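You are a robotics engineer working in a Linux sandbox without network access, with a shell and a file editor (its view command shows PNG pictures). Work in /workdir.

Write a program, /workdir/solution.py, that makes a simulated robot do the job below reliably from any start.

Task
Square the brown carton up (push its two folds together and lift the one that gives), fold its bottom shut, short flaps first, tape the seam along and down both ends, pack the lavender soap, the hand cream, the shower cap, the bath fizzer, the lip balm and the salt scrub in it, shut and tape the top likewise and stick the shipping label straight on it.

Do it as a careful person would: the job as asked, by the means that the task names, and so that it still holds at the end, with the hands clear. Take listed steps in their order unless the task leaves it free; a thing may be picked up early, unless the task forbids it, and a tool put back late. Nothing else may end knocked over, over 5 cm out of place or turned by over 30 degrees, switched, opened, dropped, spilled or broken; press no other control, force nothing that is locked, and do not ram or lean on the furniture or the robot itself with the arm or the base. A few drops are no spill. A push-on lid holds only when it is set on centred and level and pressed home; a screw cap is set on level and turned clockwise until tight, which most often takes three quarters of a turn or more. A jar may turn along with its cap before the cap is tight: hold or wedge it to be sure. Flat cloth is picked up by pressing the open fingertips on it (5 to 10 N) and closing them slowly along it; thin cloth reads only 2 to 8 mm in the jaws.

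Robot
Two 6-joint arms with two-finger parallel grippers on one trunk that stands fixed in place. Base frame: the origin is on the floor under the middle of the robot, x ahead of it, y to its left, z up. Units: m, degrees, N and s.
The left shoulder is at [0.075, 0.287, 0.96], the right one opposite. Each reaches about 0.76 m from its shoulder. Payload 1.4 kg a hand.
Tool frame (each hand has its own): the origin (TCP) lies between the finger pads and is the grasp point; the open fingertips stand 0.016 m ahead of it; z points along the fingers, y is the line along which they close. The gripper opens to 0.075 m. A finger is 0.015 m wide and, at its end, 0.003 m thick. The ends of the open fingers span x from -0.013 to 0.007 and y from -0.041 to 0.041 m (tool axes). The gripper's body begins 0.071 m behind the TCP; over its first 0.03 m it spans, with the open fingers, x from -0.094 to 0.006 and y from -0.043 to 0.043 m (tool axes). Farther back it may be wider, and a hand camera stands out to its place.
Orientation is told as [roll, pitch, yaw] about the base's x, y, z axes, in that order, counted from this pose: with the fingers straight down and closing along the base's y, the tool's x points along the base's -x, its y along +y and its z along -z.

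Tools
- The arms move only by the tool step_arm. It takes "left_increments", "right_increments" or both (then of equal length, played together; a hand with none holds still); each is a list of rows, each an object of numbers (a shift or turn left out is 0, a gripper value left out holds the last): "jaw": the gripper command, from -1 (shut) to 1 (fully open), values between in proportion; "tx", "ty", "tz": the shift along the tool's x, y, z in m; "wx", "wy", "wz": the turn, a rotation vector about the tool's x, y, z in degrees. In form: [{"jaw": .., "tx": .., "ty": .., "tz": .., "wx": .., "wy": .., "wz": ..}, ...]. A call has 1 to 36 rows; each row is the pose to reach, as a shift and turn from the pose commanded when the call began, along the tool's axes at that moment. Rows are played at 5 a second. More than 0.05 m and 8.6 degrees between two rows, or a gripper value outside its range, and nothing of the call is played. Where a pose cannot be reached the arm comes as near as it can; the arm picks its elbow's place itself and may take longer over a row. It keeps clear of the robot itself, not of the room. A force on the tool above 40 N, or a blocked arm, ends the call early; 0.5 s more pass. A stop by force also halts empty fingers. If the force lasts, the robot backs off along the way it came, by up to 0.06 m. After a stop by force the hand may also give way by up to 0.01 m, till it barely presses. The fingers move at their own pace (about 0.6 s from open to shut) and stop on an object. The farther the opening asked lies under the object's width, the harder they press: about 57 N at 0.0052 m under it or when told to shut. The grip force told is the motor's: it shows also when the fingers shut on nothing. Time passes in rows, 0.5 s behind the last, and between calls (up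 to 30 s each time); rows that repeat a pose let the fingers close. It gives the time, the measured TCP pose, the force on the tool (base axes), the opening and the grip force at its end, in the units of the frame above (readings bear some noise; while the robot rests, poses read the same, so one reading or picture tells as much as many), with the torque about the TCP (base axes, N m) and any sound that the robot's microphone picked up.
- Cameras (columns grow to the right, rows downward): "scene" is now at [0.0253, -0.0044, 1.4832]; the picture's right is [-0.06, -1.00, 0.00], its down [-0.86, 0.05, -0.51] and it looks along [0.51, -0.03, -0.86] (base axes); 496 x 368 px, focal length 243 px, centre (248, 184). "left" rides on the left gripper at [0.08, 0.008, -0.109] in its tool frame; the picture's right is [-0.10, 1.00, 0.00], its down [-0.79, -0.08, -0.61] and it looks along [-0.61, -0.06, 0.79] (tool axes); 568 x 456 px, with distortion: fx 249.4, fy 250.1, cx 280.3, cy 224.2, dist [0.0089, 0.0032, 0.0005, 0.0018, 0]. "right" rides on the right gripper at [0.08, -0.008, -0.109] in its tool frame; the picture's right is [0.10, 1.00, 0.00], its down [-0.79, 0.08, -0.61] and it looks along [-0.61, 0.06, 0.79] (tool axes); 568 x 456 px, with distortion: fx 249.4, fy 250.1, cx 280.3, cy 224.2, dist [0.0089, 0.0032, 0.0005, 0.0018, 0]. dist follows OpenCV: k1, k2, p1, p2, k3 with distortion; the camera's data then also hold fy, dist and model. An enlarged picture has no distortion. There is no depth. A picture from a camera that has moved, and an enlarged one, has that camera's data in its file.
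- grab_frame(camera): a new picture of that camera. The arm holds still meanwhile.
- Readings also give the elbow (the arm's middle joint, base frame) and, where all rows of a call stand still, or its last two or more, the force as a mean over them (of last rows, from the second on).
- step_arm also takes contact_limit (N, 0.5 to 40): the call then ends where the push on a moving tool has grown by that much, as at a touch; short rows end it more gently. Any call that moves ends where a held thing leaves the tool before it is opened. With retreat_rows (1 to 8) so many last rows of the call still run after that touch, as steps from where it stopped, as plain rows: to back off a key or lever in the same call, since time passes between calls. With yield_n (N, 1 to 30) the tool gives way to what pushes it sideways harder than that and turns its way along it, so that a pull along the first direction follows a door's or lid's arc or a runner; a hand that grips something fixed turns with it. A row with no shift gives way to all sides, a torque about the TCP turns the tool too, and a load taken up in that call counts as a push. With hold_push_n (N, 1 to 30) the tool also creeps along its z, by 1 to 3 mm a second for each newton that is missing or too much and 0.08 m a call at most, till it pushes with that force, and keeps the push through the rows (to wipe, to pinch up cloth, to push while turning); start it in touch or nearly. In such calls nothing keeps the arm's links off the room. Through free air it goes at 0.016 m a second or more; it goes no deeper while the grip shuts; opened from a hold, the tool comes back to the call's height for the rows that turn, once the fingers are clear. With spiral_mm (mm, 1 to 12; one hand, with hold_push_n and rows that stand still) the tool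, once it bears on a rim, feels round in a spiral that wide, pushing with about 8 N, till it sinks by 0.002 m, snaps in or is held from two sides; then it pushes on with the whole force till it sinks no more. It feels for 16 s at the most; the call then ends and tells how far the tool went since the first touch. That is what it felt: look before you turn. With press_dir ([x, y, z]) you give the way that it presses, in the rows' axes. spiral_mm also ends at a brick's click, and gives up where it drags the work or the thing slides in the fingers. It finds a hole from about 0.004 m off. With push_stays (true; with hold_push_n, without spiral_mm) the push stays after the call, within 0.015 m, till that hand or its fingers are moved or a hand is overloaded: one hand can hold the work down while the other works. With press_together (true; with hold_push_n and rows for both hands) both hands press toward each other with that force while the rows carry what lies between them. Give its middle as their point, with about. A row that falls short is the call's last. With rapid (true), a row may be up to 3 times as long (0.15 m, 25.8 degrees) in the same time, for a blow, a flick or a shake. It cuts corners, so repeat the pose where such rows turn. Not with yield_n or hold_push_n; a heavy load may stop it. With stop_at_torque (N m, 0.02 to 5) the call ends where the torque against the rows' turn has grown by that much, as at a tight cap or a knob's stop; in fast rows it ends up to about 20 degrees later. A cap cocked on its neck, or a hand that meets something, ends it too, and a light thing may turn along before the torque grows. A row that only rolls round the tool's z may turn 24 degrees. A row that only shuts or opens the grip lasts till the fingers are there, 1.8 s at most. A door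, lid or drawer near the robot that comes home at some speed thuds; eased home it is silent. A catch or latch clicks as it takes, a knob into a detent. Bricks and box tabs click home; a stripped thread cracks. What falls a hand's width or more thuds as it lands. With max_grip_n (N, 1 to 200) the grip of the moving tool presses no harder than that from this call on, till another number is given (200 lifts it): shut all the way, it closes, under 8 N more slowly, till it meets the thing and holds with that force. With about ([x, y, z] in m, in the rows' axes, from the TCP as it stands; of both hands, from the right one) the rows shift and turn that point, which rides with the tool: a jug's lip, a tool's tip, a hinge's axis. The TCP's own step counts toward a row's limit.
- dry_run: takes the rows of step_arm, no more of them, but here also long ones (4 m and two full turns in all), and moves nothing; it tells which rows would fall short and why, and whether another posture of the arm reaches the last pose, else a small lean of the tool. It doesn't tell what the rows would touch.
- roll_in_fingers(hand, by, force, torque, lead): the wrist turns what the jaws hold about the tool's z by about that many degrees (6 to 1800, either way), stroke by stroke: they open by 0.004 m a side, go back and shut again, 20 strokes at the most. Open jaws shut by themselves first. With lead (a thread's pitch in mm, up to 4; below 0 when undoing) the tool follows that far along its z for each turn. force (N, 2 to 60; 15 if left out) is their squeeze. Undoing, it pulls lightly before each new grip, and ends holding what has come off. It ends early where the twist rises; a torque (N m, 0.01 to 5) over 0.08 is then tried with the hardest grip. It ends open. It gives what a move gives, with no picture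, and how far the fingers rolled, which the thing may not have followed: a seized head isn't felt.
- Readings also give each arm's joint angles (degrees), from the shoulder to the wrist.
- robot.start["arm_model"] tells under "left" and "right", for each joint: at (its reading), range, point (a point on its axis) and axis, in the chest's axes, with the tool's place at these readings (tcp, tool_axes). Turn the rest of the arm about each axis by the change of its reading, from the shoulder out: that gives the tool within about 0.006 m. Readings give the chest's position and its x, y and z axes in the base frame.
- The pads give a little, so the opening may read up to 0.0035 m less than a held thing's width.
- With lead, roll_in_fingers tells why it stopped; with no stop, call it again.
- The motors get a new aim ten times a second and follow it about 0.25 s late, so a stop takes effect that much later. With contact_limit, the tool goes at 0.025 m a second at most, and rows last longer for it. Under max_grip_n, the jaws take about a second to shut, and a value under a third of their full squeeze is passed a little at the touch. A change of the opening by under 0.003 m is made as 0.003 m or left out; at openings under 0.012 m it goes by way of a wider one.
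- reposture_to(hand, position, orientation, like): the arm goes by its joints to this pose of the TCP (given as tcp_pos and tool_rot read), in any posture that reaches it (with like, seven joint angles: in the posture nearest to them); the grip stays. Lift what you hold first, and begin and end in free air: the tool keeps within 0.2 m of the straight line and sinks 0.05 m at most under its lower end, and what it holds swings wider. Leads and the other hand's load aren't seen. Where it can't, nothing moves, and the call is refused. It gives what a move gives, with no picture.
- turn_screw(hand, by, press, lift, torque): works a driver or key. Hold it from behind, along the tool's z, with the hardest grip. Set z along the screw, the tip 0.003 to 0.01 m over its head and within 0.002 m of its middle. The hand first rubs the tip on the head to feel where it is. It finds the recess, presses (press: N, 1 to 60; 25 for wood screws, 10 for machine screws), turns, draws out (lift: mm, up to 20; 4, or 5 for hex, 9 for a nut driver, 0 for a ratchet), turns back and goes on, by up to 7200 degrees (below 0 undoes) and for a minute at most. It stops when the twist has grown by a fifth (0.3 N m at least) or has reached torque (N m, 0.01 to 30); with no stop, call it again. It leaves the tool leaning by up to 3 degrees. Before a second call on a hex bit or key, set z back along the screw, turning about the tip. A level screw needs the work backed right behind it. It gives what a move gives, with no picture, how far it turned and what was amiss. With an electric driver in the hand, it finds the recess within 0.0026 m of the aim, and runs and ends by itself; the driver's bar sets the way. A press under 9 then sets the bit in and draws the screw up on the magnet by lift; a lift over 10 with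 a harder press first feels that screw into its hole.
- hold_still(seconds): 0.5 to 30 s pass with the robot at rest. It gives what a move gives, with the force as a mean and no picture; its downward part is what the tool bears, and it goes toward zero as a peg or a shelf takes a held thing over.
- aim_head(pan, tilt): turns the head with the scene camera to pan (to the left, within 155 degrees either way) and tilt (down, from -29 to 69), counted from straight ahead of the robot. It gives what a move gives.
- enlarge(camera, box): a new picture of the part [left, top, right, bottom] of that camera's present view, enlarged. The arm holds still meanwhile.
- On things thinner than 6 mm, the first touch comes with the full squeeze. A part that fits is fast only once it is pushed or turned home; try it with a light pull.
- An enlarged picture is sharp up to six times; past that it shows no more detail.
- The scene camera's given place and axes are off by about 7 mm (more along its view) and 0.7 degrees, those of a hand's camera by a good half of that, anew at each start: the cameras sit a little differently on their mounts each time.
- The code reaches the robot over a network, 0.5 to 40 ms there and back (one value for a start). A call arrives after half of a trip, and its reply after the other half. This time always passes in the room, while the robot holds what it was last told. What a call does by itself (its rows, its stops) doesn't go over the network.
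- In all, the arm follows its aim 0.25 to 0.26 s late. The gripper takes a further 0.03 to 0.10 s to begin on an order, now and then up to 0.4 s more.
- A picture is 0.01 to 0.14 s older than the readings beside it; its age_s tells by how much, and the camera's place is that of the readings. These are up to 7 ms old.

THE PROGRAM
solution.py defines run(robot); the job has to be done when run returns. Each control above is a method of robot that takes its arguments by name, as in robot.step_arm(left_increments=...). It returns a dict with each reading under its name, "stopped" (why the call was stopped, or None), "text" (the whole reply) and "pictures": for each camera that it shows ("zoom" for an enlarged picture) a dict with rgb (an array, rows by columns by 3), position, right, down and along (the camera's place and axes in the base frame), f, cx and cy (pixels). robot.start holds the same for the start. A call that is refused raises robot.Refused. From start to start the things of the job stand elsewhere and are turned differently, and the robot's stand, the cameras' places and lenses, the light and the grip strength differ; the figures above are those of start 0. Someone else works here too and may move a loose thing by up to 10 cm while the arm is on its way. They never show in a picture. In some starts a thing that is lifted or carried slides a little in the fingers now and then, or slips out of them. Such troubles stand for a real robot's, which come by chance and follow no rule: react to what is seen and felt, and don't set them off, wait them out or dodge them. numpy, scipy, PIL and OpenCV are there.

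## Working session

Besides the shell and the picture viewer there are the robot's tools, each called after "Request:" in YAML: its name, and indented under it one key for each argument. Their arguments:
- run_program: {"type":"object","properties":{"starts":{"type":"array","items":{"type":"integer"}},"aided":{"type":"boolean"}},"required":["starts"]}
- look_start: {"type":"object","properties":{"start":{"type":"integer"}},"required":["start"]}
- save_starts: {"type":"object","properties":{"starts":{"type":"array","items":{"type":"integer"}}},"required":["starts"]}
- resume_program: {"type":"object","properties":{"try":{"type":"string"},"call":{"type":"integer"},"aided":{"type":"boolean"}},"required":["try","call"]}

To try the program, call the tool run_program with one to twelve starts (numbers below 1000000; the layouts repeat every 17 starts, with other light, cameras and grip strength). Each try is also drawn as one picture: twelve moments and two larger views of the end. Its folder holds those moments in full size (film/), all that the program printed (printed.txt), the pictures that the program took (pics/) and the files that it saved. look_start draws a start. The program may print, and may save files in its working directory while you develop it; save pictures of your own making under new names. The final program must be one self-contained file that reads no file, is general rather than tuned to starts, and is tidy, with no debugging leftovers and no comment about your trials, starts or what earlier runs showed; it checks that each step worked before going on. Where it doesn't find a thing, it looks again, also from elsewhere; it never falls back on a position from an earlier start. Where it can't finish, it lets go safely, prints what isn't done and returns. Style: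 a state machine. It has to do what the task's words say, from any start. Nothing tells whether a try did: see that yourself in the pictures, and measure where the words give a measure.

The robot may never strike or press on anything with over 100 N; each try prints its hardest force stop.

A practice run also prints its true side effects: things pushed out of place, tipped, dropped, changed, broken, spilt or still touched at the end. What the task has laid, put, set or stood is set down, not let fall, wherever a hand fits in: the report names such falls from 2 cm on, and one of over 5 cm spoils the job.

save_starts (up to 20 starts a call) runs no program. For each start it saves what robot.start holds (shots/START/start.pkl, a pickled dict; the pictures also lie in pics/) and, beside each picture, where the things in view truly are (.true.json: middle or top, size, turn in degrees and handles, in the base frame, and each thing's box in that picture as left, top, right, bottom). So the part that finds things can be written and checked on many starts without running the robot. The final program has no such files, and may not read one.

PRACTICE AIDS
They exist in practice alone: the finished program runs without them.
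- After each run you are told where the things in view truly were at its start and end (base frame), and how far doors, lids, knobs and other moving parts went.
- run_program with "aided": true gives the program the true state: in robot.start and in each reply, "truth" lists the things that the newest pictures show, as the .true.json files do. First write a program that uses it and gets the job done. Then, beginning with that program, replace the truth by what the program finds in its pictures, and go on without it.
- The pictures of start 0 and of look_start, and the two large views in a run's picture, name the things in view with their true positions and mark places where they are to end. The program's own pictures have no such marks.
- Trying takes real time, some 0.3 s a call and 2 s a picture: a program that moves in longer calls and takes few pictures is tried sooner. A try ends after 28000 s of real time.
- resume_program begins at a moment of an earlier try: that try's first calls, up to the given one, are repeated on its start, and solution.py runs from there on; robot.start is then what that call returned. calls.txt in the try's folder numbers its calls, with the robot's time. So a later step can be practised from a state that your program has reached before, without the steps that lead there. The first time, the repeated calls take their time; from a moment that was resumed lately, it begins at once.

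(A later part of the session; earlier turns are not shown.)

```bash
cd /workdir/src; cat e_eyes.py f_fit.py g_shapes.py
```

```text
# ------------------------------------------------------------------- sight

class View:
    """A picture freed of distortion, the camera's pose, and the balls that stand for the arms in it."""

    def __init__(self, picture, T, arms):
        self.T, self.eye, self.arms = T, T[:3, 3], arms
        self.f, self.c = V(picture['f'], picture.get('fy', picture['f'])), V(picture['cx'], picture['cy']) - 0.5
        self.rgb, self.nearest, self.tints = np.ascontiguousarray(picture['rgb'], np.uint8), None, {}
        if 'dist' in picture:
            K = np.array([[self.f[0], 0, self.c[0]], [0, self.f[1], self.c[1]], [0, 0, 1]])
            maps = cv2.initUndistortRectifyMap(K, V(*picture['dist']), None, K, self.rgb.shape[1::-1], cv2.CV_32FC1)
            self.rgb = cv2.remap(self.rgb, *maps, cv2.INTER_CUBIC, borderMode=cv2.BORDER_REPLICATE)

    def pixel(self, P):
        d = (P - self.eye) @ self.T[:3, :3]
        return d[..., :2] / np.maximum(d[..., 2:], 0.01) * self.f + self.c

    def ray(self, uv):
        return np.c_[(uv - self.c) / self.f, np.ones(len(uv))] @ self.T[:3, :3].T

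    def shows(self, P, margin=0.007):
        """Which points lie in the picture and not behind an arm."""
        (O, r), d, uv = self.arms, P - self.eye, self.pixel(P)
        far, apart = np.linalg.norm(d, axis=1, keepdims=True), np.linalg.norm(O - self.eye, axis=1)
        t = d / far @ (O - self.eye).T
        behind = (apart ** 2 - t * t < (r + margin) ** 2) & (t > 0) & (t < far + r) & (apart > r + 0.03)
        return ~behind.any(1) & np.all((uv > 3) & (uv < V(*self.rgb.shape[1::-1]) - 4), 1)

    def edges(self):
        """For twelve directions, at twice the picture's size: the distance to the nearest edge that runs so, in eighths of a pixel."""
        if self.nearest is None:
            fine = cv2.resize(np.log(self.rgb.astype(np.float32) + 25), None, fx=2, fy=2, interpolation=cv2.INTER_CUBIC)
            fine = cv2.GaussianBlur(fine, (0, 0), 1.5)
            dx, dy = (cv2.Sobel(fine, -1, *d) / 4 for d in ((1, 0), (0, 1)))
            a, b = (cv2.GaussianBlur(m.mean(2), (0, 0), 1) for m in (dx * dx - dy * dy, 2 * dx * dy))
            steep, across = np.hypot(a, b) ** 0.5, np.arctan2(b, a) / 2
            least = max(0.011, 2.2 * np.median(steep))
            edge = cv2.Canny(*((steep * f(across) * 2e4).astype(np.int16) for f in (np.cos, np.sin)), least * 2e4, least * 3.5e4, L2gradient=True) > 0
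            maps = [cv2.distanceTransform(1 - (edge & (np.abs(wrap(np.degrees(across) + 90 - 15 * k, 180)) < 16)).astype(np.uint8), cv2.DIST_L2, 5) for k in range(12)]
            self.nearest = np.minimum(np.array(maps) * 4, 255).astype(np.uint8)
        return self.nearest

    def match(self, P, along, blur):
        """How well points on edges that run along given directions agree with the picture; blur is in metres."""
        nearest, uv = self.edges(), self.pixel(P)
        d = self.pixel(P + 0.002 * along) - uv
        k = np.rint(np.arctan2(d[..., 1], d[..., 0]) * 12 / np.pi).astype(int)
        u, v = (np.clip((uv[..., i] * 2 + 1).astype(int), 0, nearest.shape[2 - i] - 1) for i in (0, 1))
        width = max(1.2, blur * self.f[0] / np.linalg.norm(P.reshape(-1, 3)[::17].mean(0) - self.eye))
        bell = np.exp(-0.5 * (np.arange(256) / 8 / min(width, 14)) ** 2)
        return bell[nearest[k % 12, v, u]] - 0.4 * bell[nearest[(k + 6) % 12, v, u]]

    def tinted(self, P, paint, blur):
        """How much the picture has of a paint (hue, least saturation) round the points."""
        key = paint, max(1, round(blur * self.f[0] / np.linalg.norm(P.reshape(-1, 3)[0] - self.eye)))
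        if key not in self.tints:
            hue, saturation, light = cv2.cvtColor(self.rgb.astype(np.float32), cv2.COLOR_RGB2HSV).transpose(2, 0, 1)
            tint = np.clip((saturation - paint[1]) / 0.1, 0, 1) * np.exp(-(wrap(hue - paint[0]) / 24) ** 4) * (light > 35)
            self.tints[key] = cv2.GaussianBlur(tint, (0, 0), key[1])
        u, v = np.moveaxis(np.clip(self.pixel(P) + 0.5, 0, V(*self.rgb.shape[1::-1]) - 1).astype(int), -1, 0)
        return self.tints[key][v, u]

    def colour(self, P):
        u, v = np.clip(self.pixel(P) + 0.5, 0, V(*self.rgb.shape[1::-1]) - 1).astype(int).T
        return cv2.blur(self.rgb, (5, 5))[v, u] + 1.0

    def features(self):
        keys, signs = cv2.SIFT_create(1500, contrastThreshold=0.02).detectAndCompute(cv2.cvtColor(self.rgb, cv2.COLOR_RGB2GRAY), None)
        uv = np.array([k.pt for k in keys]) - 0.25
        ok = self.shows(self.eye + 3 * self.ray(uv), 0.012)
        return (uv[ok] - self.c) / self.f, np.sqrt(signs[ok] / signs[ok].sum(1, keepdims=True))


def given_pose(picture):
    R = np.column_stack([picture['right'], picture['down'], picture['along']])
    return pose(picture['position'], Rotation.from_matrix(R).as_matrix())


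def nudge(v):
    return pose(v[:3], Rotation.from_rotvec(v[3:]).as_matrix())


def differ(A, B):
    """Shifts and turns from the poses B to the poses A."""
    return np.c_[A[:, :3, 3] - B[:, :3, 3], rotvec(A[:, :3, :3] @ B[:, :3, :3].transpose(0, 2, 1))].ravel()


def find_tracks(found, P, slack):
    """Spots that show in three pictures or more: for each sighting its picture, its spot and its direction.

    The camera poses P may be off by the slack (radians)."""
    rays = [np.c_[xy, np.ones(len(xy))] @ T[:3, :3].T for (xy, _), T in zip(found, P)]
    rays = [(u / np.linalg.norm(u, axis=1, keepdims=True)).astype(np.float32) for u in rays]
    first, pairs = np.cumsum([0] + [len(u) for u in rays]), []
    for i, j in zip(*np.triu_indices(len(P), 1)):
        base = (P[j, :3, 3] - P[i, :3, 3]).astype(np.float32)
        if base.any():
            across = np.cross(base, rays[i])
            off = np.abs(across / np.linalg.norm(across, axis=1, keepdims=True) @ rays[j].T)
            possible = (off < slack) & (rays[j] @ base < (rays[i] @ base)[:, None] + slack * np.linalg.norm(base))
        else:
            possible = rays[i] @ rays[j].T > np.cos(0.004)
        alike = found[i][1] @ found[j][1].T * possible
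        a, b = np.arange(len(alike)), alike.argmax(1)
        best, mutual = alike[a, b], alike.argmax(0)[b] == a
        alike[a, b] = 0
        ok = np.flatnonzero(mutual & (1 - best < 0.55 * (1 - np.maximum(alike.max(1), 0.84))))
        if slack > 0.05:
            agree = cv2.findEssentialMat(found[i][0][ok], found[j][0][b[ok]], np.eye(3), cv2.RANSAC, 0.99, 0.004, 300)[1] if len(ok) >= 12 else None
            ok = ok[agree[:, 0] > 0] if agree is not None and agree.sum() >= 12 else ok[:0]
        if len(ok) >= 4:
            pairs.append(np.c_[first[i] + ok, first[j] + b[ok]])
    if len(pairs) < len(P):
        raise Trouble('the pictures have too little in common')
    pairs = np.concatenate(pairs)
    spot = connected_components(sparse.coo_matrix((np.ones(len(pairs)), pairs.T), (first[-1],) * 2), directed=False)[1]
    picture = np.repeat(np.arange(len(P)), np.diff(first))
    count, distinct = np.bincount(spot), np.bincount(np.unique(np.c_[spot, picture], axis=0)[:, 0])
    ok = ((count >= 3) & (count <= distinct * 1.2))[spot]
    return picture[ok], np.unique(spot[ok], return_inverse=True)[1], np.concatenate([xy for xy, _ in found])[ok]


def triangulate(P, spot, xy):
    ray = np.einsum('nij,nj->ni', P[:, :3, :3], np.c_[xy, np.ones(len(xy))])
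    ray /= np.linalg.norm(ray, axis=1, keepdims=True)
    across = 1.0001 * np.eye(3) - ray[:, :, None] * ray[:, None]
    A, b = np.zeros((spot.max() + 1, 3, 3)), np.zeros((spot.max() + 1, 3, 1))
    np.add.at(A, spot, across)
    np.add.at(b, spot, across @ P[:, :3, 3:] + 1e-4 * ray[..., None])
    return np.linalg.solve(A, b)[..., 0]


def adjust(model, x, spread, tolerances, camera, spot, xy):
    """Bundle adjustment: the errors x, of the given spread, for which the camera poses model(x) explain the sightings."""
    P, play = model(x), V(*[0.0008] * 3, *[0.0025] * 3)
    J = np.array([differ(model(x + 1e-4 * e), P) / 1e-4 for e in np.eye(len(x))]).T

    def spread_out(D, index):
        return sparse.bsr_matrix((D, index, np.arange(len(D) + 1))).tocsr()

    for k, tolerance in enumerate(tolerances):
        if k in (0, 3, 6, 9):
            points = triangulate(P[camera], spot, xy)
        R, d = P[camera, :3, :3], points[spot] - P[camera, :3, 3]
        q = np.einsum('nji,nj->ni', R, d)
        depth = np.maximum(q[:, 2:], 0.03)
        miss = np.linalg.norm(q[:, :2] / depth - xy, axis=1) * 250
        w = 400 / tolerance * (q[:, 2] > 0.03) / np.hypot(1, miss / tolerance)
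        D = np.concatenate([np.tile(np.eye(2), (len(q), 1, 1)), -(q[:, :2] / depth)[..., None]], 2) * (w / depth[:, 0])[:, None, None]
        D, r = D @ R.transpose(0, 2, 1), ((q[:, :2] / depth - xy) * w[:, None]).ravel()
        A, B = spread_out(np.concatenate([-D, np.cross(D, d[:, None])], 2), camera), spread_out(D, spot)
        A.resize(len(r), 6 * len(P))
        H = np.eye(3) * (30 / (np.linalg.norm(points - V(0.4, 0, 0.9), axis=1) + 0.3) ** 2)[:, None, None]
        np.add.at(H, spot, D.transpose(0, 2, 1) @ D)
        loose = differ(P, model(x)).reshape(-1, 6)
        tie = np.diag((play ** -2 / (1 + ((loose / play) ** 2).sum(1, keepdims=True) / 25)).ravel())
        H, W, e = spread_out(np.linalg.inv(H), np.arange(len(H))), A.T @ B, tie @ loose.ravel()
        normal = np.block([[(A.T @ A - W @ H @ W.T).toarray() + tie, -tie @ J], [-J.T @ tie, J.T @ tie @ J + np.diag(spread ** -2)]])
        step = -np.linalg.solve(normal, np.r_[A.T @ r - W @ (H @ (B.T @ r)) + e, x / spread ** 2 - J.T @ e])
        moves, x = step[:-len(x)], x + step[-len(x):]
        points -= (H @ (B.T @ r + W.T @ moves)).reshape(-1, 3)
        P = np.array([pose(T[:3, 3] + v[:3], nudge(v)[:3, :3] @ T[:3, :3]) for T, v in zip(P, moves.reshape(-1, 6))])
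    log('   adjust', len(xy), 'median', np.median(miss).round(2), np.bincount(camera[miss < 1]), 'rest', (differ(P, model(x)).reshape(-1, 6).std(0) * 1000).round(1), mm(np.abs(loose[:, 3:]).max(1)))  # dev
    if np.mean(miss < 1) < 0.5:
        raise Trouble('the pictures do not agree with one another')
    return x


# Postures, far apart, from which a hand's camera sees the table, and the order in which each arm takes them.
TOUR = V((50, -4, 80, 74, 117, 102), (28, 46, 53, 64, 99, 102), (24, -7, 165, -48, 94, 96), (53, -35, 111, 41, 132, -48),
         (10, 7, 155, -52, 82, -89), (-52, 15, 82, 41, 27, -86), (-8, 20, 94, 69, 30, -70), (54, 40, 79, 59, 160, -97),
         (44, 8, 61, 73, 76, 19), (-8, 3, 143, 12, 22, 97), (-91, -1, 128, 76, 22, 89), (-44, 15, 133, 71, 26, 21))
ORDER = {'left': range(12), 'right': (9, 11, 10, 1, 2, 0, 8, 5, 4, 3, 7, 6)}
ON_TABLE = [block(pose(), (0.1, -1, 0.6), (1.2, 1, 0.83)), block(pose(), (0.64, -1, 0.6), (1.2, 1, 1.05))]


class Eyes:
    """The three cameras. The head keeps still, so that what is found out about its pose stays true."""

    def __init__(self, g):
        self.g, self.mount = g, {}
        g.call('aim_head', pan=0, tilt=55)
        picture = g.call('grab_frame', camera='scene')['pictures']['scene']
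        self.whole = View(picture, given_pose(picture), self.arms())

    def arms(self, bare=None):
        return tuple(np.concatenate(parts) for parts in zip(*[self.g.body(h, h != bare) for h in HANDS]))

    def head(self, point, radius):
        """An enlarged picture of what lies within the radius of a point."""
        whole, size = self.whole, V(*self.whole.rgb.shape[1::-1])
        half = size / 2 * np.clip(2 * radius * whole.f[0] / ((point - whole.eye) @ whole.T[:3, 2]) / size[1], 0.2, 1)
        middle = np.clip(whole.pixel(point), half, size - half)
        picture = self.g.call('enlarge', camera='scene', box=[int(v) for v in (*(middle - half), *(middle + half))])['pictures']['zoom']
        return View(picture, whole.T, self.arms())

    def hand(self, h):
        picture = self.g.call('grab_frame', camera=h)['pictures'][h]
        mount = self.mount.setdefault(h, inv(self.g.read(h)) @ given_pose(picture))
        return View(picture, self.g.tcp(h) @ mount, self.arms(h))

    def calibrate(self):
        """Finds how far the joints' readings and the cameras' given poses are off, from pictures of the room."""
        g, shots = self.g, []
        for h in HANDS:
            g.travel(h, PARK[h], ON_TABLE)
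        views = [self.head(V(0.5, 0, TABLE), 1)] + [self.head(V(x, y, TABLE), 0.24) for x, y in ((0.42, 0.4), (0.45, -0.3), (0.72, 0))]
        for k in range(len(TOUR)):
            g.swing({h: [ik(h, g.aim[h])[0], TOUR[ORDER[h][k]]] for h in HANDS}, rest=1)
            views += [self.hand(h) for h in HANDS]
            shots += [(h, g.joints(h)) for h in HANDS]
        g.swing({h: [ik(h, g.aim[h])[0], ik(h, PARK[h])[0]] for h in HANDS})
        pickle.dump(([v.__dict__ for v in views], shots, self.mount), open('cal.pkl', 'wb'))  # dev
        self.solve(views, shots)

    def solve(self, views, shots):
        """The readings of a tool's place hold where it points down in the middle of its reach; that anchors the result."""
        usual = {h: ik(h, pose([0.4, 0.25 * s, 0.85], DOWN))[0] for h, s in SIDE.items()}

        def arm(h, errors):
            zero = np.degrees(errors[:6])
            shift = (fk(h, usual[h]) - fk(h, usual[h] + zero + FLEX * weight(h, usual[h])))[:3, 3] + 0.002 * Z + errors[12:]
            return shift, zero, self.mount[h] @ nudge(errors[6:12])

        def model(x):
            arms = {h: arm(h, errors) for h, errors in zip(HANDS, x[6:].reshape(2, -1))}
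            return np.array([self.whole.T @ nudge(x[:6])] + [shifted(fk(h, q + arms[h][1]), arms[h][0]) @ arms[h][2] for h, q in shots])

        spread = V(*[0.012] * 3, *[0.015] * 3, *([0.015, 0.01, 0.01, 0.05, 0.04, 0.06] + [0.005] * 3 + [0.008] * 3 + [0.001] * 3) * 2)
        found, x = [view.features() for view in views], 0 * spread
        camera = np.maximum(np.arange(len(views)) - (len(views) - len(shots) - 1), 0)
        for slack, tolerances in ((0.2, np.geomspace(20, 1, 12)), (0.016, np.geomspace(2, 0.6, 12))):
            picture, spot, xy = find_tracks(found, model(x)[camera], slack)
            x = adjust(model, x, spread, tolerances, camera[picture], spot, xy)
        self.whole.T = model(x)[0]
        self.whole.eye = self.whole.T[:3, 3]
        for h, errors in zip(HANDS, x[6:].reshape(2, -1)):
            shift, zero, self.mount[h] = arm(h, errors)
            self.g.correct(h, shift, zero)
        log('   calib head', mm(x[:3]), np.degrees(x[3:6]).round(2), *[f'{h} {mm(SHIFT[h])} {ZERO[h].round(2)} {mm(x[12 + 15 * k:15 + 15 * k])} {mm(x[18 + 15 * k:21 + 15 * k])}' for k, h in enumerate(HANDS)])  # dev


class Solid:
    """A box or an upright cylinder between two corners: points on its edges, the edges' directions, and its faces."""

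    def __init__(self, lo, hi, round=False, step=0.009, frame=np.eye(4)):
        middle, half, self.box = (V(*lo) + V(*hi)) / 2, (V(*hi) - V(*lo)) / 2, (frame, lo, hi)
        if round:
            a = np.linspace(0, 360, int(6.3 * half[0] / step) + 6, endpoint=False)
            out = np.c_[cos(a), sin(a), 0 * a]
            P, D = np.r_[out + Z, out - Z], np.tile(np.cross(Z, out), (2, 1))
            N = np.r_[out, [Z, -Z]]
        else:
            counts = np.rint(2 * half / step).astype(int)
            rows = [(np.roll([(2 * i + 1) / n - 1, a, b], k), np.eye(3)[k]) for k, n in enumerate(counts) for i in range(n) for a in (-1, 1) for b in (-1, 1)]
            (P, D), N = np.array(rows).transpose(1, 0, 2), np.r_[np.eye(3), -np.eye(3)]
        self.points, self.along, self.normals = at(frame, middle + P * half), D @ frame[:3, :3].T, N @ frame[:3, :3].T
        self.offsets = self.normals @ at(frame, middle) + np.linalg.norm(N * half, axis=1) - 0.0006

    def above(self, z):
        """Leaves out the edges up to a height."""
        self.points, self.along = (a[self.points[:, 2] > z] for a in (self.points, self.along))
        return self

    def hides(self, eye, P):
        """Which points lie in or behind it."""
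        gap_to_face, rate = self.offsets - self.normals @ eye, (P - eye) @ self.normals.T + 1e-12
        enter = np.where(rate < 0, gap_to_face / rate, 0).max(1)
        return enter < np.minimum(np.where(rate > 0, gap_to_face / rate, 1).min(1), 1)


class Plate(Solid):
    """A level sheet with a convex outline, given anticlockwise."""

    def __init__(self, outline, low, high):
        A = np.c_[outline, np.full(len(outline), low)]
        B = np.roll(A, -1, 0)
        runs = [np.linspace(a, b, 2 + int(np.linalg.norm(b - a) / 0.005))[1:-1] for a, b in zip(A, B)]
        along, self.box = np.array([unit(d) for d in B - A]), (np.eye(4), A.min(0), (*A.max(0)[:2], high))
        self.points, self.along = np.concatenate(runs), np.repeat(along, [len(run) for run in runs], 0)
        self.normals = np.r_[np.cross(along, Z), [Z, -Z]]
        self.offsets = np.r_[(self.normals[:-2] * A).sum(1), high, -low] - 0.0006


SHELF = Solid((-0.08, -0.425, 0.85), (0.157, 0.425, 0.895))     # the plate that the arms stand on


class Shape:
    """A thing made of solids. Its measures begin with x, y and heading; frames(x) places the solids for rows x of them,
    unless they stand together in the frame that lies at base from there.

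    Its size is about its radius; the paint, if it has a telling one, is a hue and the least saturation."""

    def __init__(self, solids, size, paint=None, frames=None, base=np.eye(4)):
        self.solids, self.size, self.paint = solids, size, paint
        self.frames = frames or (lambda x: np.repeat((flat(*x.T[:3], TABLE + x[:, 3:].sum(1)) @ base)[:, None], len(solids), 1))
        self.count = sum(len(s.points) for s in solids)

    def points(self, x, keep=None):
        parts = np.split(np.ones(self.count, bool) if keep is None else keep, np.cumsum([len(s.points) for s in self.solids])[:-1])
        frames = self.frames(x).transpose(1, 0, 3, 2)
        return (np.concatenate([s.points[k] @ F[:, :3, :3] + F[:, 3:, :3] for s, k, F in zip(self.solids, parts, frames)], 1),
                np.concatenate([s.along[k] @ F[:, :3, :3] for s, k, F in zip(self.solids, parts, frames)], 1))

    def middle(self, x):
        return self.points(x[None])[0][0].mean(0)

    def blocks(self, x):
        return [block(F @ s.box[0], *s.box[1:]) for s, F in zip(self.solids, self.frames(x[None])[0])]

    def hides(self, x, eye, P):
        return np.any([s.hides(at(inv(F), eye), at(inv(F), P)) for s, F in zip(self.solids, self.frames(x[None])[0])], 0)

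    def visible(self, view, x, others=()):
        """The points that show past the arms and the other things; with None for these, all that face the camera."""
        P = self.points(x[None])[0][0]
        keep = ~np.any([shape.hides(y, view.eye, P) for shape, y in [(self, x), *(others or ())]], 0)
        if others is not None:
            keep[keep] = view.shows(P[keep]) & ~SHELF.hides(view.eye, P[keep])
        return keep

    def agreement(self, view, rows, keep, blur):
        P, along = self.points(rows, keep)
        edges = view.match(P, along, blur).mean(1)
        if self.paint is None:
            return edges
        return 0.75 * edges + 0.5 * np.minimum(view.tinted(P + 0.15 * (P.mean(1, keepdims=True) - P), self.paint, blur).mean(1), 0.5)

    def scores(self, views, rows, x, blur, others=(), most=400):
        """For rows of measures near x: the sum of the agreement of the points that show; and how many these are."""
        total, count = np.zeros(len(rows)), 0
        for view in views:
            keep = self.visible(view, x, others)
            shown = keep.sum()
            if shown:
                keep[np.random.default_rng(0).permutation(np.flatnonzero(keep))[most:]] = False
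                total += shown * np.concatenate([self.agreement(view, rows[k:k + 500], keep, blur) for k in range(0, len(rows), 500)])
            count += shown
        return total, count

    def rate(self, views, x, others=()):
        """How much speaks for the measures x, their mean agreement with the pictures, and the number of points that show."""
        total, count = self.scores(views, x[None], x, 0.0012, others, self.count)
        return total[0] - 0.15 * count, total[0] / max(count, 1), count

    def refine(self, views, x, spread, others=(), blur=0.006):
        """Draws measures round x again and again, each time closer about the best ones."""
        rng, centre, width = np.random.default_rng(0), x, spread
        for blur in np.geomspace(blur, 0.001, 9):
            rows = x + width * rng.normal(size=(60 + 25 * np.count_nonzero(spread), len(x)))
            total, count = self.scores(views, rows, x, blur, others, 300)
            total -= 0.15 * (((rows - centre) / (spread + 1e-9)) ** 2).sum(1)
            best = rows[np.argsort(-total)[:len(rows) // 12]]
            x, width = best.mean(0), 0.7 * best.std(0) + 0.35 * width
        return x

    def search(self, views, x, reach, spread=(), others=(), tries=4):
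        """The best fit within the reach (x, y, heading) of x; the spread is that of its further measures."""
        step = 0.012 * min(1, self.size / 0.06) * V(1, 1, 70 / self.size)
        xs, ys, turns = (np.arange(-int(r / s), int(r / s) + 1) * s for r, s in zip(reach, step))
        moves, middle = np.stack(np.meshgrid(xs, ys, 0), -1).reshape(-1, 3), self.middle(x)
        if self.paint and len(moves) > 200:
            moves = moves[np.argsort(-sum(view.tinted(middle + moves, self.paint, self.size / 2) for view in views))[:200]]
        groups, wide = [], max(reach[:2]) > 0.05
        for group in np.array_split(turns, 1 + int(reach[2] / 15)):
            rows = x + np.pad((moves[:, None] + group[:, None] * Z).reshape(-1, 3), ((0, 0), (0, len(x) - 3)))
            total, count = self.scores(views, rows, np.r_[x[:2], x[2] + group.mean(), x[3:]], step[0] / 2, None if wide else others, 130)
            groups.append((rows, total / max(count, 1)))
        (rows, total), found = map(np.concatenate, zip(*groups)), []
        for _ in range(min(tries, len(rows))):
            best = rows[total.argmax()]
            total[np.all(np.abs(rows - best)[:, :3] < 1.6 * step, 1)] = -np.inf
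            found.append(self.refine(views, best, np.r_[0.6 * step * (V(*reach) > 0), spread, np.zeros(len(x))][:len(x)], others, step[0] / 2))
        return max(found, key=lambda y: self.rate(views, y, others)[0])


LYING, STANDING, SIDEWAYS, UPRIGHT = range(4)


def carton_frames(way, x):
    """Frames of the walls and flaps. The measures: x, y, heading, the angle between the walls, the four flaps at the upper
    (or near) end, and the four at the other. A lying carton's frame is in the middle of its lowest wall."""
    angle, zero = x[:, 3], np.zeros(len(x))
    side = HALF[1] * cos(angle), HALF[1] * sin(angle)
    if way == LYING:
        B = flat(zero, -side[0], 0, CARD + side[1]) @ pose(R=np.column_stack([Y, -Z, -X]))
    else:
        B = {STANDING: pose(Z * (WALL / 2 + FLAP)), SIDEWAYS: pose(Z * (HALF[0] + CARD), spin(1, 90)), UPRIGHT: pose(Z * (RIM - WALL / 2))}[way]
    walls = [flat(HALF[0], 0, angle - 90, 0), flat(*side, 90, 0), flat(-HALF[0], 0, angle + 90, 0), flat(-side[0], -side[1], 270, 0)]
    walls = (flat(*x.T[:3]) @ B)[:, None] @ np.stack(walls, 1)
    hinges = np.tile(np.eye(4), (len(x), 8, 1, 1))
    hinges[:, :, :3, :3] = np.repeat([np.eye(3), spin(0, 180)], 4, 0) @ spin(1, -x[:, 4:])
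    hinges[:, :, 0, 3], hinges[:, :, 2, 3] = CARD / 2, np.outer([1, -1], [SHORT_WALL / 2, WALL / 2] * 2).ravel()
    return np.concatenate([walls, np.tile(walls, (1, 2, 1, 1)) @ hinges], 1)


SHORT_WALL = 0.094
SHUT_BELOW = V(90, 0, 0, 0, 0, 90, 90, 90, 90)
PANELS = [Solid((0, -w, -h / 2), (CARD, w, h / 2), step=0.011) for w, h in [(HALF[1], SHORT_WALL), (HALF[0], WALL)] * 2]
PANELS += [Solid((-CARD / 2, -w, 0), (CARD / 2, w, FLAP), step=0.011).above(0.001) for w in [HALF[1] - 0.004, HALF[0] - 0.0005] * 4]
CARTON = [Shape(PANELS, 0.22 if way == LYING else 0.15, frames=lambda x, way=way: carton_frames(way, x)) for way in range(4)]

# The gun's frame lies in the middle of its roller, with x from the handle to the nose and y toward the roll; its measures
# tell where the roll is. It is kept on its side plate, and may come to lie with that up.
ROLLER, ROLL, GUN_HALF = 0.012, V(-0.1035, 0.0595, 0), 0.029
HANDLE = Solid((-0.292, 0.0225, -0.014), (-0.163, 0.0415, 0.015), step=0.005)
GUN_PARTS = [Solid((-0.157, 0.006, -0.024), (-0.05, 0.113, 0.0245), True, 0.006), Solid((-0.1415, 0.0215, -0.026), (-0.0655, 0.0975, 0.026), True, 0.006),
             HANDLE, Solid((-0.0115, -0.0115, -0.025), (0.0115, 0.0115, 0.025), True, 0.006)]
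SIDE_PLATE = Plate([(0.002, 0.005), (-0.075, 0.074), (-0.178, 0.072), (-0.178, 0.017), (-0.003, -0.002)], -GUN_HALF, -0.026)
GUN = Shape(GUN_PARTS, 0.2, (355, 0.28), base=pose(GUN_HALF * Z - ROLL))
TAPE_ROLL = Shape(GUN_PARTS[:2], 0.06, (355, 0.28), base=pose(GUN_HALF * Z - ROLL))
GUN_OVER = Shape(GUN_PARTS + [SIDE_PLATE], 0.2, base=pose(GUN_HALF * Z, spin(0, 180)) @ pose(-ROLL))
FEEDER = Shape([Solid((-0.023, -0.059, 0), (0.082, 0.059, 0.074)), Solid((-0.0575, -0.0385, 0.075), (0.057, 0.0385, 0.0765), step=0.006)], 0.08)
BARE_FEEDER = Shape(FEEDER.solids[:1], 0.08)
TRAY = Shape([Solid((-0.11, -0.135, 0), (0.11, 0.135, 0.01))], 0.15)
TRAY_FLOOR = 0.004
LEAFLET = Shape([Solid((0, -0.21, 0), (0.002, 0.21, 0.297), step=0.012, frame=pose(R=spin(1, 30)))], 0.2)
```

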